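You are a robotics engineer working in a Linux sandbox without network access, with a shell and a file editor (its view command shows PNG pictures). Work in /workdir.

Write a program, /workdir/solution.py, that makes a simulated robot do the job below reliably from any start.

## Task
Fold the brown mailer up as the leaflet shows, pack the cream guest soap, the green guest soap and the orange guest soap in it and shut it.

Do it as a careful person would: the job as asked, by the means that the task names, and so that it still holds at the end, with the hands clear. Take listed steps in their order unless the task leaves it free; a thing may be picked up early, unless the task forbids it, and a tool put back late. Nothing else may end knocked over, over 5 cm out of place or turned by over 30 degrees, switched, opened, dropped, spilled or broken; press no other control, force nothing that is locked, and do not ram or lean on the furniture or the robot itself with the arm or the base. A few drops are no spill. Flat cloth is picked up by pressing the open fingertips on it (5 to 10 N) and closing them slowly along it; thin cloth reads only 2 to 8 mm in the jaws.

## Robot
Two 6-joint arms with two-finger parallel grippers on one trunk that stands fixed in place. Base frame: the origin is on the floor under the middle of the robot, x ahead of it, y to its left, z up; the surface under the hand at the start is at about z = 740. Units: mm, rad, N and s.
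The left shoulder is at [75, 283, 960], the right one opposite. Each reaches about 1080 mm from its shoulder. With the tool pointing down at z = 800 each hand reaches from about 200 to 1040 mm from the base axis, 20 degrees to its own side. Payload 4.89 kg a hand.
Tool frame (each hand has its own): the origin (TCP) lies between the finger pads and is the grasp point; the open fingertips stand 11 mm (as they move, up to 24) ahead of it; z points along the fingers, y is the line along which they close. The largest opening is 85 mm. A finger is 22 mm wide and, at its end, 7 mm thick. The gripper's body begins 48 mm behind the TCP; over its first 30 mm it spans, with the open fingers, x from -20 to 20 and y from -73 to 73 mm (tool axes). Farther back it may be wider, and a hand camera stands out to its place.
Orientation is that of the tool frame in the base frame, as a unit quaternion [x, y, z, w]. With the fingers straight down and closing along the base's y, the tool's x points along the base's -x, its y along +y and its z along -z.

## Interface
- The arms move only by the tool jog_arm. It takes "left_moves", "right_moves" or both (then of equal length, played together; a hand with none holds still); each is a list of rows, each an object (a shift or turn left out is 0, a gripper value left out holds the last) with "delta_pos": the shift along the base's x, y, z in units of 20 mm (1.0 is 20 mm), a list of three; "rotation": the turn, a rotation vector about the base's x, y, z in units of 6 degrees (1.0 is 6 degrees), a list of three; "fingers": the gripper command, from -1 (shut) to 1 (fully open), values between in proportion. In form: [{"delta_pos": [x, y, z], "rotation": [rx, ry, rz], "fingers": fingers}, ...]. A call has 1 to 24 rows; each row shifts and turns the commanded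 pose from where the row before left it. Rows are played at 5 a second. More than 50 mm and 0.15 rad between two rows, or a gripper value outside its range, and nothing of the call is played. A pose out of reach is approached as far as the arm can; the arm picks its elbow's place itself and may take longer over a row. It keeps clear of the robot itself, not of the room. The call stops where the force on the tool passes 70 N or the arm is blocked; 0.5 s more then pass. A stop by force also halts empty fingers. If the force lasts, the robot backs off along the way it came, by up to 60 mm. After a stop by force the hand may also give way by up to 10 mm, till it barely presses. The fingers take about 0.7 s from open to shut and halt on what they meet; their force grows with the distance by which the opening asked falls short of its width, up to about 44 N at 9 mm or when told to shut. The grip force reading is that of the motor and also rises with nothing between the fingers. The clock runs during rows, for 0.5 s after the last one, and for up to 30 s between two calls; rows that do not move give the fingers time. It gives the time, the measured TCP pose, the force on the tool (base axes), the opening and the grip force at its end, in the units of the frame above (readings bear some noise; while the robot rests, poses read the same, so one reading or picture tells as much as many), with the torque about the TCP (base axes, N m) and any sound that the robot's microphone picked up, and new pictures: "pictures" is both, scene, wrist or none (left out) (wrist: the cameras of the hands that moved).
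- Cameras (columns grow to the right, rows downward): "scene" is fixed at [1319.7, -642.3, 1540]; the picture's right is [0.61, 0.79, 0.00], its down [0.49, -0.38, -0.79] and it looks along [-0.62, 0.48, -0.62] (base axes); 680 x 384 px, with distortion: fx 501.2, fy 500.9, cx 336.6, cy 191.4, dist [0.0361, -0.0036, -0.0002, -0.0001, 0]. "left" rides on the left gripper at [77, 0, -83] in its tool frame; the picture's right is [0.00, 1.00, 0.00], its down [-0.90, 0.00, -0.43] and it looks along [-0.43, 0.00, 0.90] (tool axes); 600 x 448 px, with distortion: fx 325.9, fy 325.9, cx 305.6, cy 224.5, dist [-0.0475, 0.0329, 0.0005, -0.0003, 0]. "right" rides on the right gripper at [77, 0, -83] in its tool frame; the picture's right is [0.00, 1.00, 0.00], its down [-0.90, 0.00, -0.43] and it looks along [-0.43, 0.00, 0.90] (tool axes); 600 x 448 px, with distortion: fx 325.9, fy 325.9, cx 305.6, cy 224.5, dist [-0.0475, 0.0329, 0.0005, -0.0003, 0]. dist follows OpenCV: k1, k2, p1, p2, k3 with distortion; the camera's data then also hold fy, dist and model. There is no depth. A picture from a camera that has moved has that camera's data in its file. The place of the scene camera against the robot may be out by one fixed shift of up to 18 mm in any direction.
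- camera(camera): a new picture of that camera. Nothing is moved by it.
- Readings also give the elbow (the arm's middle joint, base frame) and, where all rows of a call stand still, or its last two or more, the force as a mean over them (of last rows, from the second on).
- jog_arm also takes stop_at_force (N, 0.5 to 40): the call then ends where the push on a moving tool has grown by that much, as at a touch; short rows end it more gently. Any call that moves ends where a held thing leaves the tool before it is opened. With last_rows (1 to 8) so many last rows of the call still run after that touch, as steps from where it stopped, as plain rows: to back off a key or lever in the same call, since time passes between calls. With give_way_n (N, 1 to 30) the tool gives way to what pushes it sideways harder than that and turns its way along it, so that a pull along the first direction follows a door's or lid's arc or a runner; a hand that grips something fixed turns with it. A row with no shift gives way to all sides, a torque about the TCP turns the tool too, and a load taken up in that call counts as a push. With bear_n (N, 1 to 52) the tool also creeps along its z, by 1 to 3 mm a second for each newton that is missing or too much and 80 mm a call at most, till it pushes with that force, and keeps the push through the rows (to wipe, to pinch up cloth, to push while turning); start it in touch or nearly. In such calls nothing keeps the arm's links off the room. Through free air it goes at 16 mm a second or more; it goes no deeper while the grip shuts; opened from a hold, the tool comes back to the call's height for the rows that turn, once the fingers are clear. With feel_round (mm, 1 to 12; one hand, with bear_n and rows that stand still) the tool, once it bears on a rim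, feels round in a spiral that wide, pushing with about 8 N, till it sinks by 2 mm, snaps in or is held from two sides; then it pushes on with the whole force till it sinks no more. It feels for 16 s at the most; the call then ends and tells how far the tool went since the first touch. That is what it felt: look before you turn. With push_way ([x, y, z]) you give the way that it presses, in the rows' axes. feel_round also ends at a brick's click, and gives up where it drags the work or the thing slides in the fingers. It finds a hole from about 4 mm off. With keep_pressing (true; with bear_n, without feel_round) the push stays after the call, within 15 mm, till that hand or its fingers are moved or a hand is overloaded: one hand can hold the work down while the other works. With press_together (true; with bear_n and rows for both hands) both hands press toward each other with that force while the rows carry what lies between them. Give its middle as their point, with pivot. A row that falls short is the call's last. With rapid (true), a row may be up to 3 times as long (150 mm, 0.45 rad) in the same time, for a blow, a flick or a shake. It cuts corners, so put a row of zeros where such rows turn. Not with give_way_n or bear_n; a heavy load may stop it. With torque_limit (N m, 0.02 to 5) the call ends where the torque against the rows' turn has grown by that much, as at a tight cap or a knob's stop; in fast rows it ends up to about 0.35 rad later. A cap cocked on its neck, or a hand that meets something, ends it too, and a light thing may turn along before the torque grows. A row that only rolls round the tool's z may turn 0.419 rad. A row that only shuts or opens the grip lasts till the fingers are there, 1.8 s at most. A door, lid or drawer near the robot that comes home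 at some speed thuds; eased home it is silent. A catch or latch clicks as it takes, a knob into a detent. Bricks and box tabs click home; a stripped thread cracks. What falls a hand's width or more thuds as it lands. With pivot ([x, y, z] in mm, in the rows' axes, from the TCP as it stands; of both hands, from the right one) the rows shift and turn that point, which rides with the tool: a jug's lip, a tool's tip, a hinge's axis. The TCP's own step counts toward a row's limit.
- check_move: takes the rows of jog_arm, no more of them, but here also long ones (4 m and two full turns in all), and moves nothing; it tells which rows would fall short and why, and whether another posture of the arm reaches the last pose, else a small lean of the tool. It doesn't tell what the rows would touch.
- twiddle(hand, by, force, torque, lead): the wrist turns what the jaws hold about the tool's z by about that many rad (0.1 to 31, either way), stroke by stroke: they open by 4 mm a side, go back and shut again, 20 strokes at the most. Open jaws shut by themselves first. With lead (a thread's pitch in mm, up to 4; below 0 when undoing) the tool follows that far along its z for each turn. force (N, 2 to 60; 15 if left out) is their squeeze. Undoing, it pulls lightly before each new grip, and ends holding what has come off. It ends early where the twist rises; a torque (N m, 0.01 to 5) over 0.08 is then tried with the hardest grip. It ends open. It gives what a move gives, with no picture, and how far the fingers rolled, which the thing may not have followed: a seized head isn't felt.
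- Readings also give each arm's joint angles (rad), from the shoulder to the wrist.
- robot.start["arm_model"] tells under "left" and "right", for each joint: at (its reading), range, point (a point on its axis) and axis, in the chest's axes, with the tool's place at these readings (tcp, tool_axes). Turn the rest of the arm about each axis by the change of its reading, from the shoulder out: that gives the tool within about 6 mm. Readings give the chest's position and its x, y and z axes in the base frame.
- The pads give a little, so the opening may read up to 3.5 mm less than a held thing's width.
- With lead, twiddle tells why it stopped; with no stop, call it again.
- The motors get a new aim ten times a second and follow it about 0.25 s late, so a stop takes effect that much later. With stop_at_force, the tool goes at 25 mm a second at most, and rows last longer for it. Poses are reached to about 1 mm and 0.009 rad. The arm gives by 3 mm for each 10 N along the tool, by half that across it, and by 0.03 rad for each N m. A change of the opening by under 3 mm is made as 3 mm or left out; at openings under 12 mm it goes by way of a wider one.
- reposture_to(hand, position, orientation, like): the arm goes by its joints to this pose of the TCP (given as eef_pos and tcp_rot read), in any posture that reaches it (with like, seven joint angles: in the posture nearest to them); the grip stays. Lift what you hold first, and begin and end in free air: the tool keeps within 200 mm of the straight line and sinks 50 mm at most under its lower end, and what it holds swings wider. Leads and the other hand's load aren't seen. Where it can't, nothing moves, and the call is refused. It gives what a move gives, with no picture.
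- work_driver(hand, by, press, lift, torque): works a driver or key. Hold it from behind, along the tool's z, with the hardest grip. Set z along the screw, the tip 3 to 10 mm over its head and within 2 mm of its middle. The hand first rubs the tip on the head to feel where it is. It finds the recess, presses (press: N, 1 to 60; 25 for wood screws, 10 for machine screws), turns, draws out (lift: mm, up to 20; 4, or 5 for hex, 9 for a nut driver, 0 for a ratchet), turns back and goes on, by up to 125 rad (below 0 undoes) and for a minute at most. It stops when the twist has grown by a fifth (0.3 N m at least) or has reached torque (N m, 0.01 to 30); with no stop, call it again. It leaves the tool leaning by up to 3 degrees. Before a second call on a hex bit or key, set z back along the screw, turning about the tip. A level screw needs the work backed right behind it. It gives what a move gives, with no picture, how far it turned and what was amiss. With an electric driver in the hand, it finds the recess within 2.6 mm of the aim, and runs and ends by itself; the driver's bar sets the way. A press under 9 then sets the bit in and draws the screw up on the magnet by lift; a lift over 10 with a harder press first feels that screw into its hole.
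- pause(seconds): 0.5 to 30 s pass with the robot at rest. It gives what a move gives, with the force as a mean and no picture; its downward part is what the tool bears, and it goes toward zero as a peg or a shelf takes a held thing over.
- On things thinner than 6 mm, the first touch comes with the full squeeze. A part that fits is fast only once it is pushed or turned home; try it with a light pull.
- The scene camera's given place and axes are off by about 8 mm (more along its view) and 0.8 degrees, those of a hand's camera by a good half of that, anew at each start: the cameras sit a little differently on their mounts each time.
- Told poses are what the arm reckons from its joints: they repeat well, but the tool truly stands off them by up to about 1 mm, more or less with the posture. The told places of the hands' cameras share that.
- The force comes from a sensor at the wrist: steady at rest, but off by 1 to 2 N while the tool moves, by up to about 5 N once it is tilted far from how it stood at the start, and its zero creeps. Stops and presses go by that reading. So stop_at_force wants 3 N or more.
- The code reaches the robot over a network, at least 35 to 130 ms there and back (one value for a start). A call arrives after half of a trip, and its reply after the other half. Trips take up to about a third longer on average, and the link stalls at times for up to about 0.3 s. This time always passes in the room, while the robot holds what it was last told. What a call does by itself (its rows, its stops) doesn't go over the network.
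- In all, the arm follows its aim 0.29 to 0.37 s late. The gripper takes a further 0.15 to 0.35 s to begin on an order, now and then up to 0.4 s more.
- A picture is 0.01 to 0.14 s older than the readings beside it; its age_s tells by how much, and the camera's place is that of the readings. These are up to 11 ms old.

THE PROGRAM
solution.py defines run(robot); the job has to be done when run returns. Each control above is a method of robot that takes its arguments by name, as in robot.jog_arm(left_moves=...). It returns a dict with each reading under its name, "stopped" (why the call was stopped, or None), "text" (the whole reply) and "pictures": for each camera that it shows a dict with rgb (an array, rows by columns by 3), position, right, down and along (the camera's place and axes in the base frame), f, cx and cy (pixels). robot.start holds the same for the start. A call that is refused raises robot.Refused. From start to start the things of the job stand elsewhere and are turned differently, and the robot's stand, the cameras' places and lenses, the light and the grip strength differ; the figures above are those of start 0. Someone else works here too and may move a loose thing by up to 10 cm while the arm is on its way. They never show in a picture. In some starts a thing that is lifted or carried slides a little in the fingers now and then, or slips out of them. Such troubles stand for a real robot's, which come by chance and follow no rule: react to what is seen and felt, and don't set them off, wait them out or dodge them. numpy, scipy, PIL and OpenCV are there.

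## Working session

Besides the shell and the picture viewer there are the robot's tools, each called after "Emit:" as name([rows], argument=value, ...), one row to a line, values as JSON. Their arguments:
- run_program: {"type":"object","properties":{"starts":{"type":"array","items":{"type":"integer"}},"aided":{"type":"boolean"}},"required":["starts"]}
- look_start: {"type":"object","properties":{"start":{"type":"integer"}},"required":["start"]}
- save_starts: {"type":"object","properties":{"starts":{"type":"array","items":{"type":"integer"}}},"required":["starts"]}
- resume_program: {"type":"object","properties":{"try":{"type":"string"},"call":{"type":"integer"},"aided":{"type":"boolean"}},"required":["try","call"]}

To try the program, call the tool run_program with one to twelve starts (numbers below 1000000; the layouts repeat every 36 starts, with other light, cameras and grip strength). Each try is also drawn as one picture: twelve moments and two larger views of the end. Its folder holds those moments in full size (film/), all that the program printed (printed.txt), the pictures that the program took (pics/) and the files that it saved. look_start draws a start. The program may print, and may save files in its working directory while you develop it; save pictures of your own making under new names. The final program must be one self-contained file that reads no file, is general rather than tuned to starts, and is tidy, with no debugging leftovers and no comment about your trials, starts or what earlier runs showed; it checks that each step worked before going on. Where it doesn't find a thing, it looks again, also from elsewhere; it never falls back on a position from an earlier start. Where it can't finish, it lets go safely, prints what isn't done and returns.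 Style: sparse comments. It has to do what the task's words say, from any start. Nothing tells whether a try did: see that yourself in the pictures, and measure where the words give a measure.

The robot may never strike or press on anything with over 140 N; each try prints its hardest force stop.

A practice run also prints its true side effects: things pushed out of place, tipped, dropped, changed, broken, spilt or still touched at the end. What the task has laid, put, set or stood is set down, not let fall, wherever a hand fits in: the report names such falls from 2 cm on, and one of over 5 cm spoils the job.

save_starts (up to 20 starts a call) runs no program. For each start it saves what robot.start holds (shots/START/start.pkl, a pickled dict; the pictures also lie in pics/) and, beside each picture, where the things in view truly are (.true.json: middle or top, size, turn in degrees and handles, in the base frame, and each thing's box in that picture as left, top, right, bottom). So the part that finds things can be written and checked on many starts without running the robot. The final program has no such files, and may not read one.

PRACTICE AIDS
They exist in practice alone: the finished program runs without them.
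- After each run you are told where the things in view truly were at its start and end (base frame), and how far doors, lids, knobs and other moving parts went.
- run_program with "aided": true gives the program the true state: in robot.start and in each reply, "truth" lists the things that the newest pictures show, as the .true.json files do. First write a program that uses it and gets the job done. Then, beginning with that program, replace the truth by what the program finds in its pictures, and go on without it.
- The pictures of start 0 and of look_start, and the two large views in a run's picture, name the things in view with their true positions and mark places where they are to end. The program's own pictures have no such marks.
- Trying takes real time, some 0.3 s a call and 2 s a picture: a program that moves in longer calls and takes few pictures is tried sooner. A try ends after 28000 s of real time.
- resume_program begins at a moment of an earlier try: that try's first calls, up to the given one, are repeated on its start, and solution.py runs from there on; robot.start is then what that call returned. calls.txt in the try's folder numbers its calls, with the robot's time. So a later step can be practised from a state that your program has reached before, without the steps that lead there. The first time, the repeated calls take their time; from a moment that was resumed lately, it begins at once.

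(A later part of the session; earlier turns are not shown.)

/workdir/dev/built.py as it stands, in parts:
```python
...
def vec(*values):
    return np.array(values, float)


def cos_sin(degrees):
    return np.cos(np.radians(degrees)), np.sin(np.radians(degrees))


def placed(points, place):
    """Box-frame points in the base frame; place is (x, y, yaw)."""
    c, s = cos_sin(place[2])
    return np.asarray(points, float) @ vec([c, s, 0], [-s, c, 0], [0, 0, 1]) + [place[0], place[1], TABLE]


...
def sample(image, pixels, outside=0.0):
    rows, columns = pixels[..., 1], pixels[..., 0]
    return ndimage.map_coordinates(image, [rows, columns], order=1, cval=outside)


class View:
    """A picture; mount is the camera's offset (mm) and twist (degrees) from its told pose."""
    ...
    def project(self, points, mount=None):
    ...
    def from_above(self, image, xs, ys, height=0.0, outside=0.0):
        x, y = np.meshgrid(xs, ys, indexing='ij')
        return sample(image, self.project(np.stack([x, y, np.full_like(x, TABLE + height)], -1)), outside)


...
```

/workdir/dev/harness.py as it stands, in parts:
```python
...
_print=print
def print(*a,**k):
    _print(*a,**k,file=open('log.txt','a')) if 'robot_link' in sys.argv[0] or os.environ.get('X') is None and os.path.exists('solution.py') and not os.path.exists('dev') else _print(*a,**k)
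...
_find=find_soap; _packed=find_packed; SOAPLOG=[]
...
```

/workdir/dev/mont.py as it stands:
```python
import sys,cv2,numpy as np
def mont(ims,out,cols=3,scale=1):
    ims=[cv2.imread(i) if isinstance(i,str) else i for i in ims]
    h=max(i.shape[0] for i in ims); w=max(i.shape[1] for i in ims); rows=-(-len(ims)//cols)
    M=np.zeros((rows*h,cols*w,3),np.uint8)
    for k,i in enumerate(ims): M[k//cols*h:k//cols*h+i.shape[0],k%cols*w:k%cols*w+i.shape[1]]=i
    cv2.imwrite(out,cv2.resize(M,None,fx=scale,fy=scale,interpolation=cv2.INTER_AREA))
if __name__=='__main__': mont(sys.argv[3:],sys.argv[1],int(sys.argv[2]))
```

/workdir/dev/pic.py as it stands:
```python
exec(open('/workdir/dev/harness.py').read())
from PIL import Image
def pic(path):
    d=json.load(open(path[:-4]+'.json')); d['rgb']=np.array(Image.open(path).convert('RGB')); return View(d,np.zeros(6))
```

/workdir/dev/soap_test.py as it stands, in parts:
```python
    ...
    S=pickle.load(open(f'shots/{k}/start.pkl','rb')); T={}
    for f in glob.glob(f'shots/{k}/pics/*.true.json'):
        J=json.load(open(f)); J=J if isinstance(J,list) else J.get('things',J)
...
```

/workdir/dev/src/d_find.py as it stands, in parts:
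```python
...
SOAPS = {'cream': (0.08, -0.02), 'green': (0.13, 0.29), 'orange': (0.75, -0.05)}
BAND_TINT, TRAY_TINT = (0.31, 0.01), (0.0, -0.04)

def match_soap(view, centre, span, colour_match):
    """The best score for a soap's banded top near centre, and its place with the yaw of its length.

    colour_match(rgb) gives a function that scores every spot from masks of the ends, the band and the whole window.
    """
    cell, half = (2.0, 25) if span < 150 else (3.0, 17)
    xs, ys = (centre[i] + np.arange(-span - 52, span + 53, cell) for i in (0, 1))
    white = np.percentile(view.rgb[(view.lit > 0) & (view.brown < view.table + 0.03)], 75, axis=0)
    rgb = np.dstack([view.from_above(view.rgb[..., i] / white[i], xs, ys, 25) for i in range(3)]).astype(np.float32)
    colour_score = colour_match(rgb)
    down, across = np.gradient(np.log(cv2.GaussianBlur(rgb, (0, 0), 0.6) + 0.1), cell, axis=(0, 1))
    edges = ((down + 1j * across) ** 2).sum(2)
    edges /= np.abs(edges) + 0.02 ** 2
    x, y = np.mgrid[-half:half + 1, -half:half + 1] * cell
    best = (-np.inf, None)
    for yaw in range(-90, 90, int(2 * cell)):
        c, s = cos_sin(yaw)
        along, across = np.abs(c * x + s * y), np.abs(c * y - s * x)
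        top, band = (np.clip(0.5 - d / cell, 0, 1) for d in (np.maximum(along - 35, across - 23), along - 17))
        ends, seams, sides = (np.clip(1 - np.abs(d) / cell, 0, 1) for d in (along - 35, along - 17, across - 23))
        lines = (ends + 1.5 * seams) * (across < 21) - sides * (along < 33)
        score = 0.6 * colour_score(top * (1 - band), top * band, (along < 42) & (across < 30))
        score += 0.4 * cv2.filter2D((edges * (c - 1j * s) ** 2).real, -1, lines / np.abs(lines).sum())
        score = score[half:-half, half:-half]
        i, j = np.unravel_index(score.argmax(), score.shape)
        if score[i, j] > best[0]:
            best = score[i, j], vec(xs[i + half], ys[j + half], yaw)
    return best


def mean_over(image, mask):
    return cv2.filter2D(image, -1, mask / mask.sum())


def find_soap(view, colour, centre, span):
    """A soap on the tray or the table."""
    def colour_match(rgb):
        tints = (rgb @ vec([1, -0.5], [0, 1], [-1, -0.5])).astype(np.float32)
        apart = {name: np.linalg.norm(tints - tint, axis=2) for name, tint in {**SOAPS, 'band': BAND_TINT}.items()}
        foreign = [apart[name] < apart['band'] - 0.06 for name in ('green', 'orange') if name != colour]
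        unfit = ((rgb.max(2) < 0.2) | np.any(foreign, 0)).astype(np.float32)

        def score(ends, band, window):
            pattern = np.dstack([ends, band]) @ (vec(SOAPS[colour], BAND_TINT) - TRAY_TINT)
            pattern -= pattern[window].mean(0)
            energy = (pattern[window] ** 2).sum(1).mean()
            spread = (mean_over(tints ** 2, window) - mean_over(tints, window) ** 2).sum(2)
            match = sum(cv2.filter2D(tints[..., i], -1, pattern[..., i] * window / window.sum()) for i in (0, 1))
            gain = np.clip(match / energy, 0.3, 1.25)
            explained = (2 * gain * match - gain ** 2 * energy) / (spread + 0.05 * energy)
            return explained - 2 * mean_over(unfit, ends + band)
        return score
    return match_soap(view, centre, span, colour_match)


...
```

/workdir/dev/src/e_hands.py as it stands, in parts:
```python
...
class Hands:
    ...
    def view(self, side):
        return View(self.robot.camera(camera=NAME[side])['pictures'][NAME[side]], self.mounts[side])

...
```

Emit:
save_starts(starts=[360,361,362,363,364,365,366,367,368,369,370,371,372,373,374,375,376,377,378,379])

```text
shots/360: start.pkl, pics/000_scene.true.json, pics/000_right.true.json, pics/000_left.true.json
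shots/361: start.pkl, pics/000_scene.true.json, pics/000_right.true.json, pics/000_left.true.json
shots/362: start.pkl, pics/000_scene.true.json, pics/000_right.true.json, pics/000_left.true.json
shots/363: start.pkl, pics/000_scene.true.json, pics/000_right.true.json, pics/000_left.true.json
shots/364: start.pkl, pics/000_scene.true.json, pics/000_right.true.json, pics/000_left.true.json
shots/365: start.pkl, pics/000_scene.true.json, pics/000_right.true.json, pics/000_left.true.json
shots/366: start.pkl, pics/000_scene.true.json, pics/000_right.true.json, pics/000_left.true.json
shots/367: start.pkl, pics/000_scene.true.json, pics/000_right.true.json, pics/000_left.true.json
shots/368: start.pkl, pics/000_scene.true.json, pics/000_right.true.json, pics/000_left.true.json
shots/369: start.pkl, pics/000_scene.true.json, pics/000_right.true.json, pics/000_left.true.json
shots/370: start.pkl, pics/000_scene.true.json, pics/000_right.true.json, pics/000_left.true.json
shots/371: start.pkl, pics/000_scene.true.json, pics/000_right.true.json, pics/000_left.true.json
shots/372: start.pkl, pics/000_scene.true.json, pics/000_right.true.json, pics/000_left.true.json
shots/373: start.pkl, pics/000_scene.true.json, pics/000_right.true.json, pics/000_left.true.json
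shots/374: start.pkl, pics/000_scene.true.json, pics/000_right.true.json, pics/000_left.true.json
shots/375: start.pkl, pics/000_scene.true.json, pics/000_right.true.json, pics/000_left.true.json
shots/376: start.pkl, pics/000_scene.true.json, pics/000_right.true.json, pics/000_left.true.json
shots/377: start.pkl, pics/000_scene.true.json, pics/000_right.true.json, pics/000_left.true.json
shots/378: start.pkl, pics/000_scene.true.json, pics/000_right.true.json, pics/000_left.true.json
shots/379: start.pkl, pics/000_scene.true.json, pics/000_right.true.json, pics/000_left.true.json
```

Emit:
save_starts(starts=[380,381,382,383,384,385,386,387,388,389,390,391,392,393,394,395,396,397,398,399])

```text
shots/380: start.pkl, pics/000_scene.true.json, pics/000_right.true.json, pics/000_left.true.json
shots/381: start.pkl, pics/000_scene.true.json, pics/000_right.true.json, pics/000_left.true.json
shots/382: start.pkl, pics/000_scene.true.json, pics/000_right.true.json, pics/000_left.true.json
shots/383: start.pkl, pics/000_scene.true.json, pics/000_right.true.json, pics/000_left.true.json
shots/384: start.pkl, pics/000_scene.true.json, pics/000_right.true.json, pics/000_left.true.json
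shots/385: start.pkl, pics/000_scene.true.json, pics/000_right.true.json, pics/000_left.true.json
shots/386: start.pkl, pics/000_scene.true.json, pics/000_right.true.json, pics/000_left.true.json
shots/387: start.pkl, pics/000_scene.true.json, pics/000_right.true.json, pics/000_left.true.json
shots/388: start.pkl, pics/000_scene.true.json, pics/000_right.true.json, pics/000_left.true.json
shots/389: start.pkl, pics/000_scene.true.json, pics/000_right.true.json, pics/000_left.true.json
shots/390: start.pkl, pics/000_scene.true.json, pics/000_right.true.json, pics/000_left.true.json
shots/391: start.pkl, pics/000_scene.true.json, pics/000_right.true.json, pics/000_left.true.json
shots/392: start.pkl, pics/000_scene.true.json, pics/000_right.true.json, pics/000_left.true.json
shots/393: start.pkl, pics/000_scene.true.json, pics/000_right.true.json, pics/000_left.true.json
shots/394: start.pkl, pics/000_scene.true.json, pics/000_right.true.json, pics/000_left.true.json
shots/395: start.pkl, pics/000_scene.true.json, pics/000_right.true.json, pics/000_left.true.json
shots/396: start.pkl, pics/000_scene.true.json, pics/000_right.true.json, pics/000_left.true.json
shots/397: start.pkl, pics/000_scene.true.json, pics/000_right.true.json, pics/000_left.true.json
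shots/398: start.pkl, pics/000_scene.true.json, pics/000_right.true.json, pics/000_left.true.json
shots/399: start.pkl, pics/000_scene.true.json, pics/000_right.true.json, pics/000_left.true.json
```

```bash
cd /workdir; cat > /tmp/t.py <<'E'
exec(open('/workdir/dev/pic.py').read())
from mont import mont
rows=[]
for k in list(range(36))+list(range(300,400)):
    S=pickle.load(open(f'shots/{k}/start.pkl','rb'))
    for cam in ('left','right'):
        v=View(S['pictures'][cam],np.zeros(6)); W=np.percentile(v.rgb[(v.lit>0)&(v.brown<v.table+.03)],75,axis=0)
        rows.append((k,cam,*W,v.table))
pickle.dump(rows,open('/tmp/rows.pkl','wb'))
A=np.array([r[2:] for r in rows]); np.set_printoptions(precision=3)
for nm,x in (('G',A[:,1]),('R-G',A[:,0]-A[:,1]),('G-B',A[:,1]-A[:,2]),('table',A[:,3])): _print(nm,np.percentile(x,[0,2,10,50,90,98,100]))
sel=[]
for x in (A[:,1],A[:,0]-A[:,1],A[:,1]-A[:,2]):
    o=[i for i in np.argsort(x) if rows[i][1]=='left']; sel+=o[:2]+o[-2:]
_print([rows[i][0] for i in sel])
mont([f'shots/{rows[i][0]}/pics/000_left.png' for i in sel],'v/a.png',4,0.7)
E
dev/py /tmp/t.py
```

```text
G [ 98.591 151.392 169.618 189.487 220.815 237.094 253.925]
R-G [-22.612 -12.806  -9.071  -1.723   6.376  11.582  18.245]
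G-B [ 2.368  6.315 10.119 19.896 27.981 32.578 37.959]
table [-0.025 -0.011  0.004  0.032  0.061  0.078  0.085]
[327, 348, 363, 20, 328, 383, 5, 337, 392, 16, 351, 343]
```

View /workdir/v/a.png

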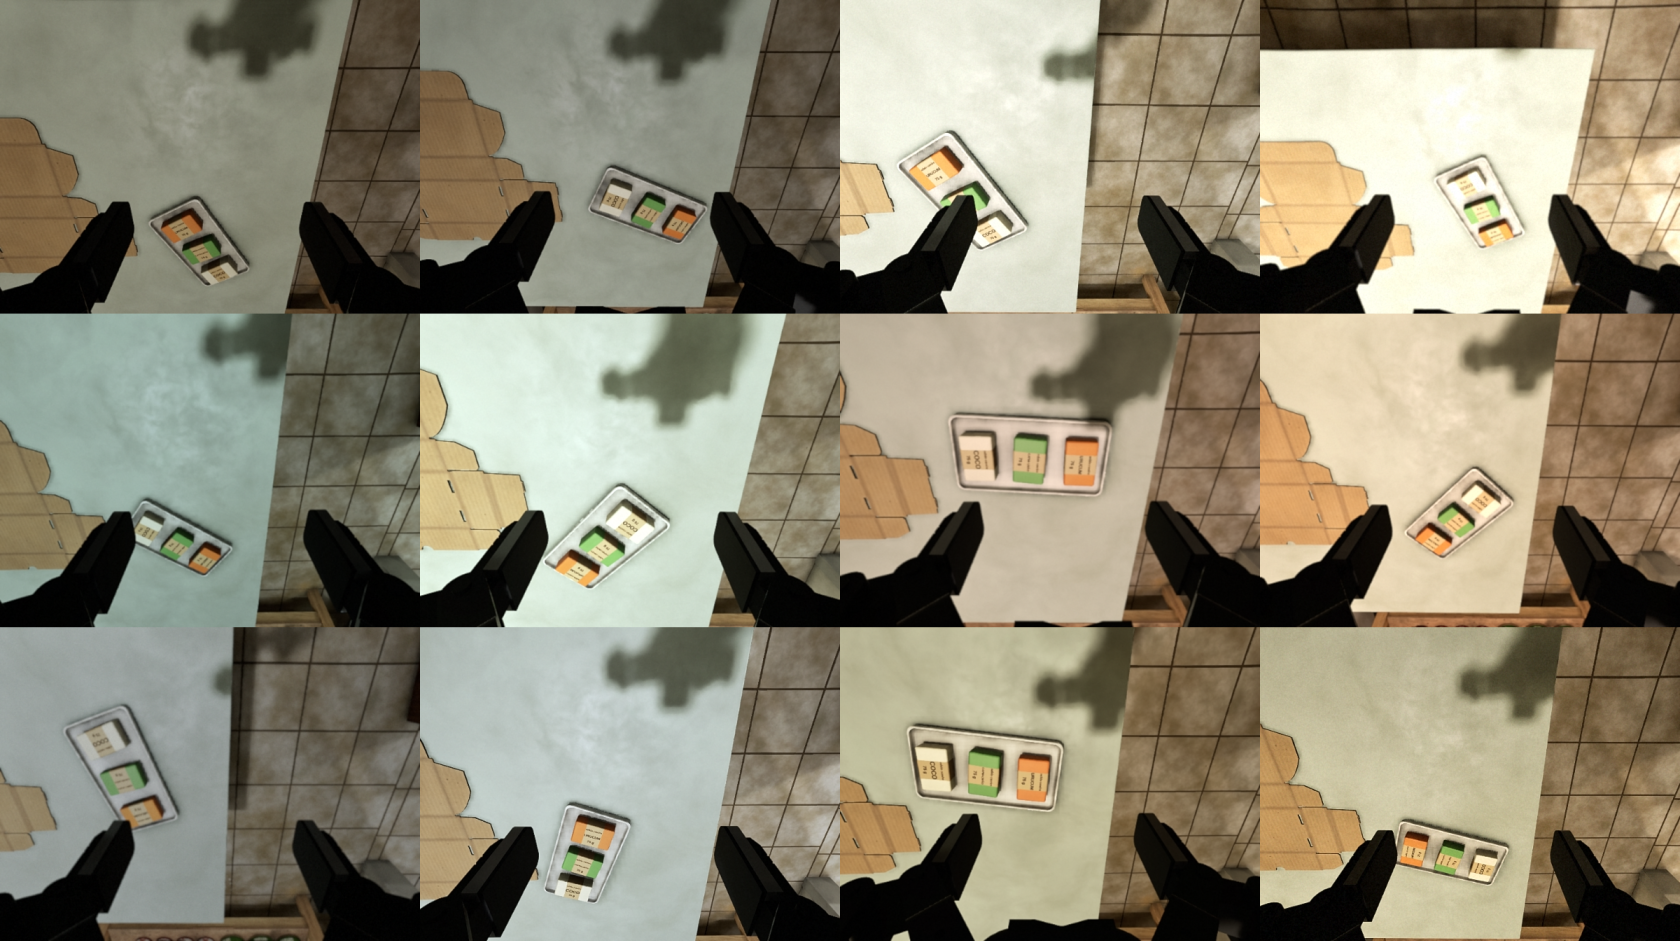

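```bash
cd /workdir; cat > dev/soap_set.py <<'E'
exec(open('/workdir/dev/pic.py').read())
import os
os.makedirs('dev/soapset',exist_ok=True); n=0
def put(tag,data,mount,T,centre,span):
    global n
    d={k:v for k,v in data.items()}; d['rgb']=np.asarray(d['rgb'],np.uint8)
    pickle.dump(dict(tag=tag,data=d,mount=mount,T=T,centre=vec(*centre),span=span),open(f'dev/soapset/{n:04d}.pkl','wb')); n+=1
LAY={}
for k in list(range(36))+list(range(300,400)):
    S=pickle.load(open(f'shots/{k}/start.pkl','rb')); T={}
    for f in glob.glob(f'shots/{k}/pics/*.true.json'):
        J=json.load(open(f)); J=J if isinstance(J,list) else J.get('things',J)
        for t in J:
            if t['name'].endswith('soap'): T[t['name'].split()[0]]=vec(*t['centre'],t['yaw'],0)
    LAY[k%36]=T
    put(f'shot{k}',S['pictures']['left'],np.zeros(6),T,T['green'][:2]+[-10,-10],240)
pickle.dump(LAY,open('dev/soap_lay.pkl','wb'))
for f in sorted(glob.glob('/workdir/dev/data/soap*.pkl')):
  for i,e in enumerate(pickle.load(open(f,'rb'))):
    if e['truth'] is None or 'all' not in e or e.get('boxed',e['span']==70): continue
    put(f'{f[-16:-4]}_{i}',e['view'][0],e['view'][1],e['all'],e['centre'],e['span'])
for m in (332,336,338,341,360,362,364,366):
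    v=pic(f'/workdir/runs/075_start1008/pics/{m}_left.png'); T=dict(LAY[0])
    if m>341: T['orange']=vec(421,-34,754,6,0)
    put(f'1008_{m}',v.data,v.mount,T,(651,279) if m!=341 else (600,279),240 if m!=341 else 130)
_print(n)
E
dev/py dev/soap_set.py; cat > dev/soap_cols.py <<'E'
exec(open('/workdir/dev/pic.py').read())
R=[]
for f in sorted(glob.glob('dev/soapset/*.pkl')):
    e=pickle.load(open(f,'rb')); v=View(e['data'],e['mount'])
    white = np.percentile(v.rgb[(v.lit > 0) & (v.brown < v.table + 0.03)], 75, axis=0)
    for c,T in e['T'].items():
        if np.abs(T[:2]-e['centre']).max()>e['span']-10 or T[2]<754.5: continue
        def col(pts,z=26): 
            px=v.project(placed([(a,b,z) for a,b in pts],(*T[:2],T[3]))); return np.array([sample(v.rgb[...,i],px) for i in range(3)]).T
        allp=col([(a,b) for a in range(-32,33,8) for b in range(-20,21,8)])
        if (allp.max(1)<.15*white.max()).any(): continue
        R.append((e['tag'],c,white,np.median(col([(a,b) for a in(-28,-24,24,28) for b in(-14,0,14)]),0),np.median(col([(a,b) for a in(-11,-5,5,11) for b in(-18,-9,9,18)]),0),np.median(col([(a,b) for a in(-20,0,20) for b in(-33,33)],3),0)))
pickle.dump(R,open('/tmp/cols.pkl','wb'))
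E
dev/py dev/soap_cols.py; cat > /tmp/t.py <<'E'
import pickle,numpy as np
np.set_printoptions(precision=2,suppress=True,linewidth=150)
R=pickle.load(open('/tmp/cols.pkl','rb'))
M=np.array([[1,-.5],[0,1],[-1,-.5]])
for lo,hi in ((0,170),(170,215),(215,235),(235,256)):
    print('white',lo,hi)
    for c in ('cream','green','orange'):
        r=[x for x in R if x[1]==c and lo<x[2][:2].max()<=hi]; W,E,B,T=(np.array([x[i] for x in r]) for i in (2,3,4,5))
        q=lambda a:' '.join(str(np.percentile(a[:,i],[2,50,98])) for i in (0,1))
        print(f' {c:6s}',len(r),'ends',q(E/W@M),'band',q(B/W@M),'ends-band',q((E-B)/W@M))
E
python3 /tmp/t.py
```

```text
534
white 0 170
 cream  23 ends [0.   0.08 0.14] [-0.04 -0.02 -0.  ] band [0.23 0.34 0.37] [0.   0.01 0.02] ends-band [-0.32 -0.26 -0.16] [-0.06 -0.03 -0.01]
 green  38 ends [0.09 0.11 0.14] [0.18 0.26 0.31] band [0.22 0.34 0.36] [0.   0.01 0.04] ends-band [-0.27 -0.22 -0.13] [0.17 0.25 0.3 ]
 orange 43 ends [0.53 0.74 0.81] [-0.1  -0.08 -0.02] band [0.28 0.34 0.39] [-0.03  0.01  0.03] ends-band [0.24 0.41 0.48] [-0.1  -0.09 -0.04]
white 170 215
 cream  184 ends [0.01 0.06 0.16] [-0.04 -0.02  0.02] band [0.18 0.3  0.35] [-0.01  0.02  0.03] ends-band [-0.31 -0.23 -0.07] [-0.05 -0.03  0.01]
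 green  280 ends [0.08 0.12 0.15] [0.16 0.25 0.31] band [0.22 0.3  0.35] [0.   0.02 0.11] ends-band [-0.25 -0.18 -0.09] [0.13 0.23 0.29]
 orange 343 ends [0.47 0.68 0.8 ] [-0.09 -0.05  0.01] band [0.23 0.32 0.44] [-0.04  0.02  0.03] ends-band [0.11 0.36 0.47] [-0.1  -0.07 -0.  ]
white 215 235
 cream  31 ends [-0.03  0.04  0.18] [-0.04 -0.    0.02] band [0.19 0.26 0.33] [0.   0.02 0.04] ends-band [-0.31 -0.2  -0.12] [-0.06 -0.03  0.01]
 green  44 ends [0.08 0.12 0.17] [0.18 0.23 0.29] band [0.2  0.26 0.34] [0.01 0.02 0.05] ends-band [-0.2  -0.14 -0.05] [0.16 0.2  0.26]
 orange 58 ends [0.5  0.61 0.75] [-0.08 -0.01  0.01] band [0.22 0.27 0.38] [-0.    0.02  0.04] ends-band [0.21 0.35 0.43] [-0.09 -0.03 -0.01]
white 235 256
 cream  13 ends [-0.21 -0.08  0.1 ] [-0.09 -0.05  0.03] band [0.19 0.25 0.27] [0.02 0.03 0.04] ends-band [-0.47 -0.32 -0.14] [-0.13 -0.08  0.01]
 green  17 ends [0.09 0.12 0.16] [0.19 0.25 0.28] band [0.21 0.25 0.29] [0.01 0.03 0.06] ends-band [-0.17 -0.13 -0.07] [0.16 0.21 0.26]
 orange 15 ends [0.48 0.56 0.69] [-0.07  0.    0.05] band [0.2  0.26 0.33] [-0.02  0.02  0.06] ends-band [0.26 0.3  0.39] [-0.07 -0.01  0.02]
```

```bash
cd /workdir; cat > dev/soap_eval.py <<'E'
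"""usage: dev/py dev/soap_eval.py variant part ; variant file defines volumes(view,centre,span)->(xs,ys,yaws,{colour:score[yaw,x,y]})"""
exec(open('/workdir/dev/pic.py').read())
cv2.setNumThreads(1)
exec(open(f'dev/soapvar_{sys.argv[1]}.py').read())
part=int(sys.argv[2]); every=int(sys.argv[3]) if len(sys.argv)>3 else 1
rng=np.random.default_rng(0); R=[]
for i,f in enumerate(sorted(glob.glob('dev/soapset/*.pkl'))):
    e=pickle.load(open(f,'rb')); cast=rng.uniform(-1,1,3); u=rng.random()
    if i%2!=part or (i//2)%every and not e['tag'].startswith('1008'): continue
    for aug in (0,1):
        d=dict(e['data'])
        if aug:
            if u>.4: continue
            v=View(d,e['mount']); W=np.percentile(v.rgb[(v.lit>0)&(v.brown<v.table+.03)],75,axis=0)
            d['rgb']=np.clip(d['rgb']*(240+u*80)/W[1]*(1+.04*cast),0,255).astype(np.uint8)
        v=View(d,e['mount']); xs,ys,yaws,V=volumes(v,e['centre'],e['span'])
        for c,S in V.items():
            T=e['T'].get(c)
            if T is None: continue
            D=np.hypot(xs[:,None]-T[0],ys[None]-T[1]); A=np.abs((yaws-T[3]+90)%180-90)
            near=(D<16)[None]&(A<15)[:,None,None]
            pts=placed([(a,b,26) for a in range(-32,33,8) for b in range(-20,21,8)],(*T[:2],T[3]))
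            vis=(sample(v.rgb.max(2),v.project(pts))>.1*v.rgb.max()).all() and T[2]>754.5 and D.min()<3
            far=np.where(((D>24)[None]|(A>30)[:,None,None]*vis),S,-9); k=np.unravel_index(far.argmax(),S.shape)
            r=dict(f=f,tag=e['tag'],aug=aug,c=c,span=e['span'],false=far.max(),fpos=(xs[k[1]],ys[k[2]],yaws[k[0]]),vis=vis)
            if vis:
                N=np.where(near,S,-9); k=np.unravel_index(N.argmax(),S.shape); off=vec(xs[k[1]]-T[0],ys[k[2]]-T[1]); cs=vec(*cos_sin(T[3]))
                r.update(true=N.max(),along=off@cs,across=off@[-cs[1],cs[0]],dyaw=A[k[0]])
            R.append(r)
pickle.dump(R,open(f'/tmp/ev_{sys.argv[1]}_{part}.pkl','wb'))
E
cat > dev/soap_rep.py <<'E'
import pickle,sys,numpy as np
np.set_printoptions(precision=2,suppress=True,linewidth=170)
R=[r for p in(0,1) for r in pickle.load(open(f'/tmp/ev_{sys.argv[1]}_{p}.pkl','rb'))]
for aug in(0,1):
  for c in('cream','green','orange'):
    r=[x for x in R if x['c']==c and x['aug']==aug]; t=[x for x in r if x['vis']]; n=[x for x in t if x['span']<150 and x['tag'][:4]!='1008']
    print('aug'*aug or '   ',f'{c:6s}',len(t),'true',np.percentile([x['true'] for x in t],[0,1,5,50]),'false',np.percentile([x['false'] for x in r],[50,95,99,100]),'wrong',sum(x['false']>x['true'] for x in t),
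      'near err',*[np.percentile([abs(x[k]) for x in n],[50,98]) for k in('along','across','dyaw')])
E
cat > dev/soapvar_old.py <<'E'
def volumes(view,centre,span):
    V={}
    for colour in SOAPS:
        out=[]; src=open('/workdir/dev/src/d_find.py').read(); src=src[src.index('def match_soap'):]
        src=src.replace("score = score[half:-half, half:-half]\n","score = score[half:-half, half:-half]; out.append((yaw,score,xs[half:-half],ys[half:-half]))\n")
        g=dict(globals(),out=out); exec(src,g); g['find_soap'](view,colour,centre,span)
        V[colour]=np.array([o[1] for o in out])
    return out[0][2],out[0][3],np.array([o[0] for o in out]),V
E
cat > dev/se.sh <<'E'
#!/bin/bash
cd /workdir; OMP_NUM_THREADS=1 dev/py dev/soap_eval.py $1 0 $2 & OMP_NUM_THREADS=1 dev/py dev/soap_eval.py $1 1 $2; wait; python3 dev/soap_rep.py $1
E
chmod +x dev/se.sh; time dev/se.sh old 2
```

```text
Shell command timed out.
Tool interaction exceeded 880.0 seconds.
```

```bash

```

```text
(no output)
```

```bash
cd /workdir; pkill -f soap_eval; ps aux | grep python | head -5; free -m | head -2; cat > /tmp/t.py <<'E'
exec(open('/workdir/dev/pic.py').read())
cv2.setNumThreads(1)
e=pickle.load(open('dev/soapset/0003.pkl','rb')); v=View(e['data'],e['mount'])
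for span in (240,130):
    t=time.time(); _find(v,'cream',e['centre'],span); _print(time.time()-t)
a=np.random.rand(195,195).astype(np.float32); k=np.random.rand(35,35)
t=time.time()
for i in range(20): cv2.filter2D(a,-1,k)
_print((time.time()-t)/20)
E
OMP_NUM_THREADS=1 timeout 100 dev/py /tmp/t.py
```

```text
agent    13747  0.0  0.0   4320  2668 ?        S    01:58   0:00 grep python
               total        used        free      shared  buff/cache   available
Mem:            3984         363        2988          13         864        3621
0.4684610366821289
0.671945333480835
0.0016260623931884765
```

```bash
cd /workdir; cat > dev/soap_cand.py <<'E'
exec(open('/workdir/dev/pic.py').read())
cv2.setNumThreads(1)
part=int(sys.argv[1]); rng=np.random.default_rng(0); R=[]
def feats(view,centre,span):
    cell, half = (2.0, 25) if span < 150 else (3.0, 17)
    xs, ys = (centre[i] + np.arange(-span - 52, span + 53, cell) for i in (0, 1))
    white = np.percentile(view.rgb[(view.lit > 0) & (view.brown < view.table + 0.03)], 75, axis=0)
    rgb = np.dstack([view.from_above(view.rgb[..., i] / white[i], xs, ys, 25) for i in range(3)]).astype(np.float32)
    down, across = np.gradient(np.log(cv2.GaussianBlur(rgb, (0, 0), 0.6) + 0.1), cell, axis=(0, 1))
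    edges = ((down + 1j * across) ** 2).sum(2); edges /= np.abs(edges) + 0.02 ** 2
    x, y = np.mgrid[-half:half + 1, -half:half + 1] * cell
    t=(rgb @ vec([1, -0.5], [0, 1], [-1, -0.5])).astype(np.float32); t3=np.dstack([t,rgb.mean(2)]); sq=(t**2).sum(2); dark=(rgb.max(2)<.2).astype(np.float32)
    yaws=np.arange(-90,90,int(2*cell)); F=[]
    for yaw in yaws:
        c, s = cos_sin(yaw); a=c*x+s*y
        along, across = np.abs(a), np.abs(c * y - s * x)
        top, band = (np.clip(0.5 - d / cell, 0, 1) for d in (np.maximum(along - 35, across - 23), along - 17))
        ends, seams, sides = (np.clip(1 - np.abs(d) / cell, 0, 1) for d in (along - 35, along - 17, across - 23))
        lines = (ends + 1.5 * seams) * (across < 21) - sides * (along < 33); win=((along < 42) & (across < 30))*1.
        E=top*(1-band)
        f=np.dstack([mean_over(t3,E*(a>0)),mean_over(t3,E*(a<0)),mean_over(t3,top*band),mean_over(t,win-top),mean_over(sq,win),mean_over(dark,top),
            cv2.filter2D((edges * (c - 1j * s) ** 2).real.astype(np.float32), -1, lines / np.abs(lines).sum())])
        F.append(f[half:-half,half:-half].astype(np.float16))
    return xs[half:-half],ys[half:-half],yaws,np.array(F)
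for i,f in enumerate(sorted(glob.glob('dev/soapset/*.pkl'))):
    cast=rng.uniform(-1,1,3); u=rng.random()
    if i%2!=part: continue
    e=pickle.load(open(f,'rb'))
    for aug in (0,1):
        d=dict(e['data'])
        if aug:
            if u>.35: continue
            v=View(d,e['mount']); W=np.percentile(v.rgb[(v.lit>0)&(v.brown<v.table+.03)],75,axis=0)
            d['rgb']=np.clip(d['rgb']*(238+u*75)/W[1]*(1+.04*cast),0,255).astype(np.uint8)
        v=View(d,e['mount']); xs,ys,yaws,F=feats(v,e['centre'],e['span']); sh=F.shape[:3]; F=F.reshape(-1,14)
        G=F.astype(np.float32); E=(G[:,0:2]+G[:,3:5])/2; B=G[:,6:8]; spread=G[:,11]-((E*.33+B*.31+G[:,9:11]*.36)**2).sum(1); idx=[np.argpartition(-G[:,13],300)[:300]]; vis={}
        for c in SOAPS:
            p=vec(*SOAPS[c])-BAND_TINT; sc=((E-B)@p/np.linalg.norm(p))*.4/np.sqrt(np.abs(spread)+.002)*.6+.4*G[:,13]-np.abs(B[:,0]-.28)*.5-G[:,12]
            S=sc.reshape(sh); m=S.max(0); peaks=(m==ndimage.maximum_filter(m,7)); thr=np.sort(m[peaks])[-25:][0]; near=ndimage.binary_dilation(peaks&(m>=thr),iterations=2)
            idx.append(np.flatnonzero(near[None]&(S>m-.12))); T=e['T'].get(c)
            if T is None: continue
            D=np.hypot(xs[:,None]-T[0],ys[None]-T[1]); A=np.abs((yaws-T[3]+90)%180-90); idx.append(np.flatnonzero((D<11)[None]&(A<11)[:,None,None]))
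            pts=placed([(a,b,26) for a in range(-32,33,8) for b in range(-20,21,8)],(*T[:2],T[3]))
            vis[c]=(sample(v.rgb.max(2),v.project(pts))>.1*v.rgb.max()).all() and T[2]>754.5 and D.min()<3
        idx=np.unique(np.concatenate(idx)); k=np.unravel_index(idx,sh)
        R.append(dict(f=f,tag=e['tag'],aug=aug,span=e['span'],T=e['T'],vis=vis,F=F[idx],P=np.column_stack([xs[k[1]],ys[k[2]],yaws[k[0]]]).astype(np.float32)))
    if i%40<2: _print(i,time.time(),flush=True)
pickle.dump(R,open(f'/tmp/cand_{part}.pkl','wb')); _print('done')
E
for p in 0 1; do OMP_NUM_THREADS=1 OPENBLAS_NUM_THREADS=1 nohup dev/py dev/soap_cand.py $p > /tmp/cand$p.log 2>&1 & done; sleep 100; cat /tmp/cand0.log /tmp/cand1.log
```

```text
0 1798423142.1278071
40 1798423167.6356452
80 1798423195.1440723
120 1798423219.7068555
1 1798423140.9067209
41 1798423170.1589072
81 1798423194.9353168
121 1798423220.9678159
```

```bash
cd /workdir; cat /tmp/cand0.log /tmp/cand1.log 2>/dev/null | tail -5; ls -la /tmp/cand_* ; ps aux | grep soap_cand | head; wc -l dev/src/*.py
```

```text
1 1798423140.9067209
41 1798423170.1589072
81 1798423194.9353168
121 1798423220.9678159
161 1798423255.5148554
agent    13770  0.0  0.1   5260  4240 ?        S    01:58   0:00 /bin/bash dev/py dev/soap_cand.py 0
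agent    13771  0.0  0.1   5260  4184 ?        S    01:58   0:00 /bin/bash dev/py dev/soap_cand.py 1
agent    13795  0.0  0.0   4320  2668 ?        S    02:01   0:00 grep soap_cand
   40 dev/src/a_head.py
   72 dev/src/b_model.py
  126 dev/src/c_view.py
  124 dev/src/d_find.py
  204 dev/src/e_hands.py
   85 dev/src/f_paths.py
   90 dev/src/g_plan.py
  672 dev/src/h_job.py
 1413 totalls: cannot access '/tmp/cand_*': No such file or directory
```

```bash
cd /workdir; cat dev/src/d_find.py; cat dev/soap_cand.py
```

```text
def search_mailer(view, centre, span, yaws, angles):
    """The place near centre where the mailer's shape best covers brown and is ringed by table."""
    card = np.clip((view.brown - view.table - 0.08) / 0.04, -1, 1) * view.lit
    frames = panel_frames(angles)
    inside = []
    for name, panel in PANELS.items():
        flat = rim(panel[3], 40)[0]
        inside.append(on_panel(frames[name], 0.8 * flat + 0.2 * flat.mean(0), CARD))
    inside = np.vstack(inside)
    grid = np.mgrid[-320:180:22, -264:265:22, 0:1].reshape(3, -1).T
    gap = cKDTree(inside[:, :2]).query(grid[:, :2])[0]
    ring = grid[(gap > 32) & (gap < 50) & (np.linalg.norm(grid[:, :2], axis=1) > 60)]
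    shifts = np.mgrid[-span:span + 1:12, -span:span + 1:12, 0:1].reshape(3, -1).T
    best = (-np.inf, None)
    for yaw in yaws:
        within, around = (sample(card, view.project(shifts[:, None] + placed(points, (*centre, yaw)))).mean(1)
                          for points in (inside, ring))
        score = within - around
        if score.max() > best[0]:
            best = score.max(), vec(*(shifts[score.argmax(), :2] + centre), yaw)
    return best


def survey_table(views, place):
    """The table's near edge, and points of what else stands on it."""
    cell = 3.0
    xs, ys = place[0] + np.arange(-560, 200, cell), place[1] + np.arange(-400, 620, cell)
    blank = np.zeros((len(xs), len(ys)), np.uint8)
    for panel in PANELS.values():
        corners = placed([(*corner, 0) for corner in panel[3]], place)[:, :2]
        cv2.fillConvexPoly(blank, ((corners - [xs[0], ys[0]])[:, ::-1] / cell).round().astype(np.int32), 1)
    apart = ndimage.distance_transform_edt(blank == 0) * cell
    sharp, steps = np.zeros(blank.shape, bool), np.zeros(len(xs))
    for view in views:
        hand, _ = ndimage.label(view.lit == 0)
        hand = ndimage.binary_dilation(np.isin(hand, hand[-1][hand[-1] > 0]), iterations=12)
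        sharp |= view.from_above(view.detail * ~hand, xs, ys) > 0.04
        lane = view.from_above(view.grey, xs, place[1] + np.arange(-120, 120, cell), outside=np.nan)
        rise = np.median(np.abs(np.roll(lane, 2, 0) - np.roll(lane, -2, 0)), 1)
        steps = np.fmax(steps, rise * (xs < place[0] - 290))
    if not (steps > 0.25).any():
        return None, None
    first = np.flatnonzero(steps > 0.25)[-1]
    edge = xs[max(first - 3, 0) + steps[max(first - 3, 0):first + 1].argmax()]
    sharp &= (apart > 9) & (xs > edge + 20)[:, None]
    groups, _ = ndimage.label(ndimage.binary_dilation(sharp, iterations=2))
    sharp &= np.bincount(groups[sharp & (apart > 25)], minlength=groups.max() + 1)[groups] > 60
    rows, columns = np.nonzero(sharp)
    return edge, np.column_stack([xs[rows], ys[columns]])


# Tints are (red over blue, green over both), with the table as white.
SOAPS = {'cream': (0.08, -0.02), 'green': (0.13, 0.29), 'orange': (0.75, -0.05)}
BAND_TINT, TRAY_TINT = (0.31, 0.01), (0.0, -0.04)


def match_soap(view, centre, span, colour_match):
    """The best score for a soap's banded top near centre, and its place with the yaw of its length.

    colour_match(rgb) gives a function that scores every spot from masks of the ends, the band and the whole window.
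    """
    cell, half = (2.0, 25) if span < 150 else (3.0, 17)
    xs, ys = (centre[i] + np.arange(-span - 52, span + 53, cell) for i in (0, 1))
    white = np.percentile(view.rgb[(view.lit > 0) & (view.brown < view.table + 0.03)], 75, axis=0)
    rgb = np.dstack([view.from_above(view.rgb[..., i] / white[i], xs, ys, 25) for i in range(3)]).astype(np.float32)
    colour_score = colour_match(rgb)
    down, across = np.gradient(np.log(cv2.GaussianBlur(rgb, (0, 0), 0.6) + 0.1), cell, axis=(0, 1))
    edges = ((down + 1j * across) ** 2).sum(2)
    edges /= np.abs(edges) + 0.02 ** 2
    x, y = np.mgrid[-half:half + 1, -half:half + 1] * cell
    best = (-np.inf, None)
    for yaw in range(-90, 90, int(2 * cell)):
        c, s = cos_sin(yaw)
        along, across = np.abs(c * x + s * y), np.abs(c * y - s * x)
        top, band = (np.clip(0.5 - d / cell, 0, 1) for d in (np.maximum(along - 35, across - 23), along - 17))
        ends, seams, sides = (np.clip(1 - np.abs(d) / cell, 0, 1) for d in (along - 35, along - 17, across - 23))
        lines = (ends + 1.5 * seams) * (across < 21) - sides * (along < 33)
        score = 0.6 * colour_score(top * (1 - band), top * band, (along < 42) & (across < 30))
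        score += 0.4 * cv2.filter2D((edges * (c - 1j * s) ** 2).real, -1, lines / np.abs(lines).sum())
        score = score[half:-half, half:-half]
        i, j = np.unravel_index(score.argmax(), score.shape)
        if score[i, j] > best[0]:
            best = score[i, j], vec(xs[i + half], ys[j + half], yaw)
    return best


def mean_over(image, mask):
    return cv2.filter2D(image, -1, mask / mask.sum())


def find_soap(view, colour, centre, span):
    """A soap on the tray or the table."""
    def colour_match(rgb):
        tints = (rgb @ vec([1, -0.5], [0, 1], [-1, -0.5])).astype(np.float32)
        apart = {name: np.linalg.norm(tints - tint, axis=2) for name, tint in {**SOAPS, 'band': BAND_TINT}.items()}
        foreign = [apart[name] < apart['band'] - 0.06 for name in ('green', 'orange') if name != colour]
        unfit = ((rgb.max(2) < 0.2) | np.any(foreign, 0)).astype(np.float32)

        def score(ends, band, window):
            pattern = np.dstack([ends, band]) @ (vec(SOAPS[colour], BAND_TINT) - TRAY_TINT)
            pattern -= pattern[window].mean(0)
            energy = (pattern[window] ** 2).sum(1).mean()
            spread = (mean_over(tints ** 2, window) - mean_over(tints, window) ** 2).sum(2)
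            match = sum(cv2.filter2D(tints[..., i], -1, pattern[..., i] * window / window.sum()) for i in (0, 1))
            gain = np.clip(match / energy, 0.3, 1.25)
            explained = (2 * gain * match - gain ** 2 * energy) / (spread + 0.05 * energy)
            return explained - 2 * mean_over(unfit, ends + band)
        return score
    return match_soap(view, centre, span, colour_match)


def find_packed(view, colour, place):
    """A soap in the shade of the box, told by how its colour differs from the card's."""
    def colour_match(rgb):
        x, y = np.indices(rgb.shape[:2]) * 2.0 - len(rgb) + 1
        c, s = cos_sin(place[2])
        inside = (np.abs(c * x + s * y) < 54) & (np.abs(c * y - s * x) < 90)
        red, green, _ = np.log(cv2.GaussianBlur(rgb, (0, 0), 0.8) + 0.04).transpose(2, 0, 1)
        greener, brighter = (d - np.percentile(d[inside], 50) for d in (green - red, red))
        own = {'cream': (greener > 0.1) & (greener < 0.38) & (brighter > 0.4), 'green': greener > 0.36,
               'orange': (greener < -0.2) & (brighter > 0)}[colour]
        own = (own & inside).astype(np.float32)
        return lambda ends, band, window: 1.5 * (mean_over(own, ends) - mean_over(own, window - ends)) - 0.5
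    return match_soap(view, place[:2], 70, colour_match)
exec(open('/workdir/dev/pic.py').read())
cv2.setNumThreads(1)
part=int(sys.argv[1]); rng=np.random.default_rng(0); R=[]
def feats(view,centre,span):
    cell, half = (2.0, 25) if span < 150 else (3.0, 17)
    xs, ys = (centre[i] + np.arange(-span - 52, span + 53, cell) for i in (0, 1))
    white = np.percentile(view.rgb[(view.lit > 0) & (view.brown < view.table + 0.03)], 75, axis=0)
    rgb = np.dstack([view.from_above(view.rgb[..., i] / white[i], xs, ys, 25) for i in range(3)]).astype(np.float32)
    down, across = np.gradient(np.log(cv2.GaussianBlur(rgb, (0, 0), 0.6) + 0.1), cell, axis=(0, 1))
    edges = ((down + 1j * across) ** 2).sum(2); edges /= np.abs(edges) + 0.02 ** 2
    x, y = np.mgrid[-half:half + 1, -half:half + 1] * cell
    t=(rgb @ vec([1, -0.5], [0, 1], [-1, -0.5])).astype(np.float32); t3=np.dstack([t,rgb.mean(2)]); sq=(t**2).sum(2); dark=(rgb.max(2)<.2).astype(np.float32)
    yaws=np.arange(-90,90,int(2*cell)); F=[]
    for yaw in yaws:
        c, s = cos_sin(yaw); a=c*x+s*y
        along, across = np.abs(a), np.abs(c * y - s * x)
        top, band = (np.clip(0.5 - d / cell, 0, 1) for d in (np.maximum(along - 35, across - 23), along - 17))
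        ends, seams, sides = (np.clip(1 - np.abs(d) / cell, 0, 1) for d in (along - 35, along - 17, across - 23))
        lines = (ends + 1.5 * seams) * (across < 21) - sides * (along < 33); win=((along < 42) & (across < 30))*1.
        E=top*(1-band)
        f=np.dstack([mean_over(t3,E*(a>0)),mean_over(t3,E*(a<0)),mean_over(t3,top*band),mean_over(t,win-top),mean_over(sq,win),mean_over(dark,top),
            cv2.filter2D((edges * (c - 1j * s) ** 2).real.astype(np.float32), -1, lines / np.abs(lines).sum())])
        F.append(f[half:-half,half:-half].astype(np.float16))
    return xs[half:-half],ys[half:-half],yaws,np.array(F)
for i,f in enumerate(sorted(glob.glob('dev/soapset/*.pkl'))):
    cast=rng.uniform(-1,1,3); u=rng.random()
    if i%2!=part: continue
    e=pickle.load(open(f,'rb'))
    for aug in (0,1):
        d=dict(e['data'])
        if aug:
            if u>.35: continue
            v=View(d,e['mount']); W=np.percentile(v.rgb[(v.lit>0)&(v.brown<v.table+.03)],75,axis=0)
            d['rgb']=np.clip(d['rgb']*(238+u*75)/W[1]*(1+.04*cast),0,255).astype(np.uint8)
        v=View(d,e['mount']); xs,ys,yaws,F=feats(v,e['centre'],e['span']); sh=F.shape[:3]; F=F.reshape(-1,14)
        G=F.astype(np.float32); E=(G[:,0:2]+G[:,3:5])/2; B=G[:,6:8]; spread=G[:,11]-((E*.33+B*.31+G[:,9:11]*.36)**2).sum(1); idx=[np.argpartition(-G[:,13],300)[:300]]; vis={}
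        for c in SOAPS:
            p=vec(*SOAPS[c])-BAND_TINT; sc=((E-B)@p/np.linalg.norm(p))*.4/np.sqrt(np.abs(spread)+.002)*.6+.4*G[:,13]-np.abs(B[:,0]-.28)*.5-G[:,12]
            S=sc.reshape(sh); m=S.max(0); peaks=(m==ndimage.maximum_filter(m,7)); thr=np.sort(m[peaks])[-25:][0]; near=ndimage.binary_dilation(peaks&(m>=thr),iterations=2)
            idx.append(np.flatnonzero(near[None]&(S>m-.12))); T=e['T'].get(c)
            if T is None: continue
            D=np.hypot(xs[:,None]-T[0],ys[None]-T[1]); A=np.abs((yaws-T[3]+90)%180-90); idx.append(np.flatnonzero((D<11)[None]&(A<11)[:,None,None]))
            pts=placed([(a,b,26) for a in range(-32,33,8) for b in range(-20,21,8)],(*T[:2],T[3]))
            vis[c]=(sample(v.rgb.max(2),v.project(pts))>.1*v.rgb.max()).all() and T[2]>754.5 and D.min()<3
        idx=np.unique(np.concatenate(idx)); k=np.unravel_index(idx,sh)
        R.append(dict(f=f,tag=e['tag'],aug=aug,span=e['span'],T=e['T'],vis=vis,F=F[idx],P=np.column_stack([xs[k[1]],ys[k[2]],yaws[k[0]]]).astype(np.float32)))
    if i%40<2: _print(i,time.time(),flush=True)
pickle.dump(R,open(f'/tmp/cand_{part}.pkl','wb')); _print('done')
```

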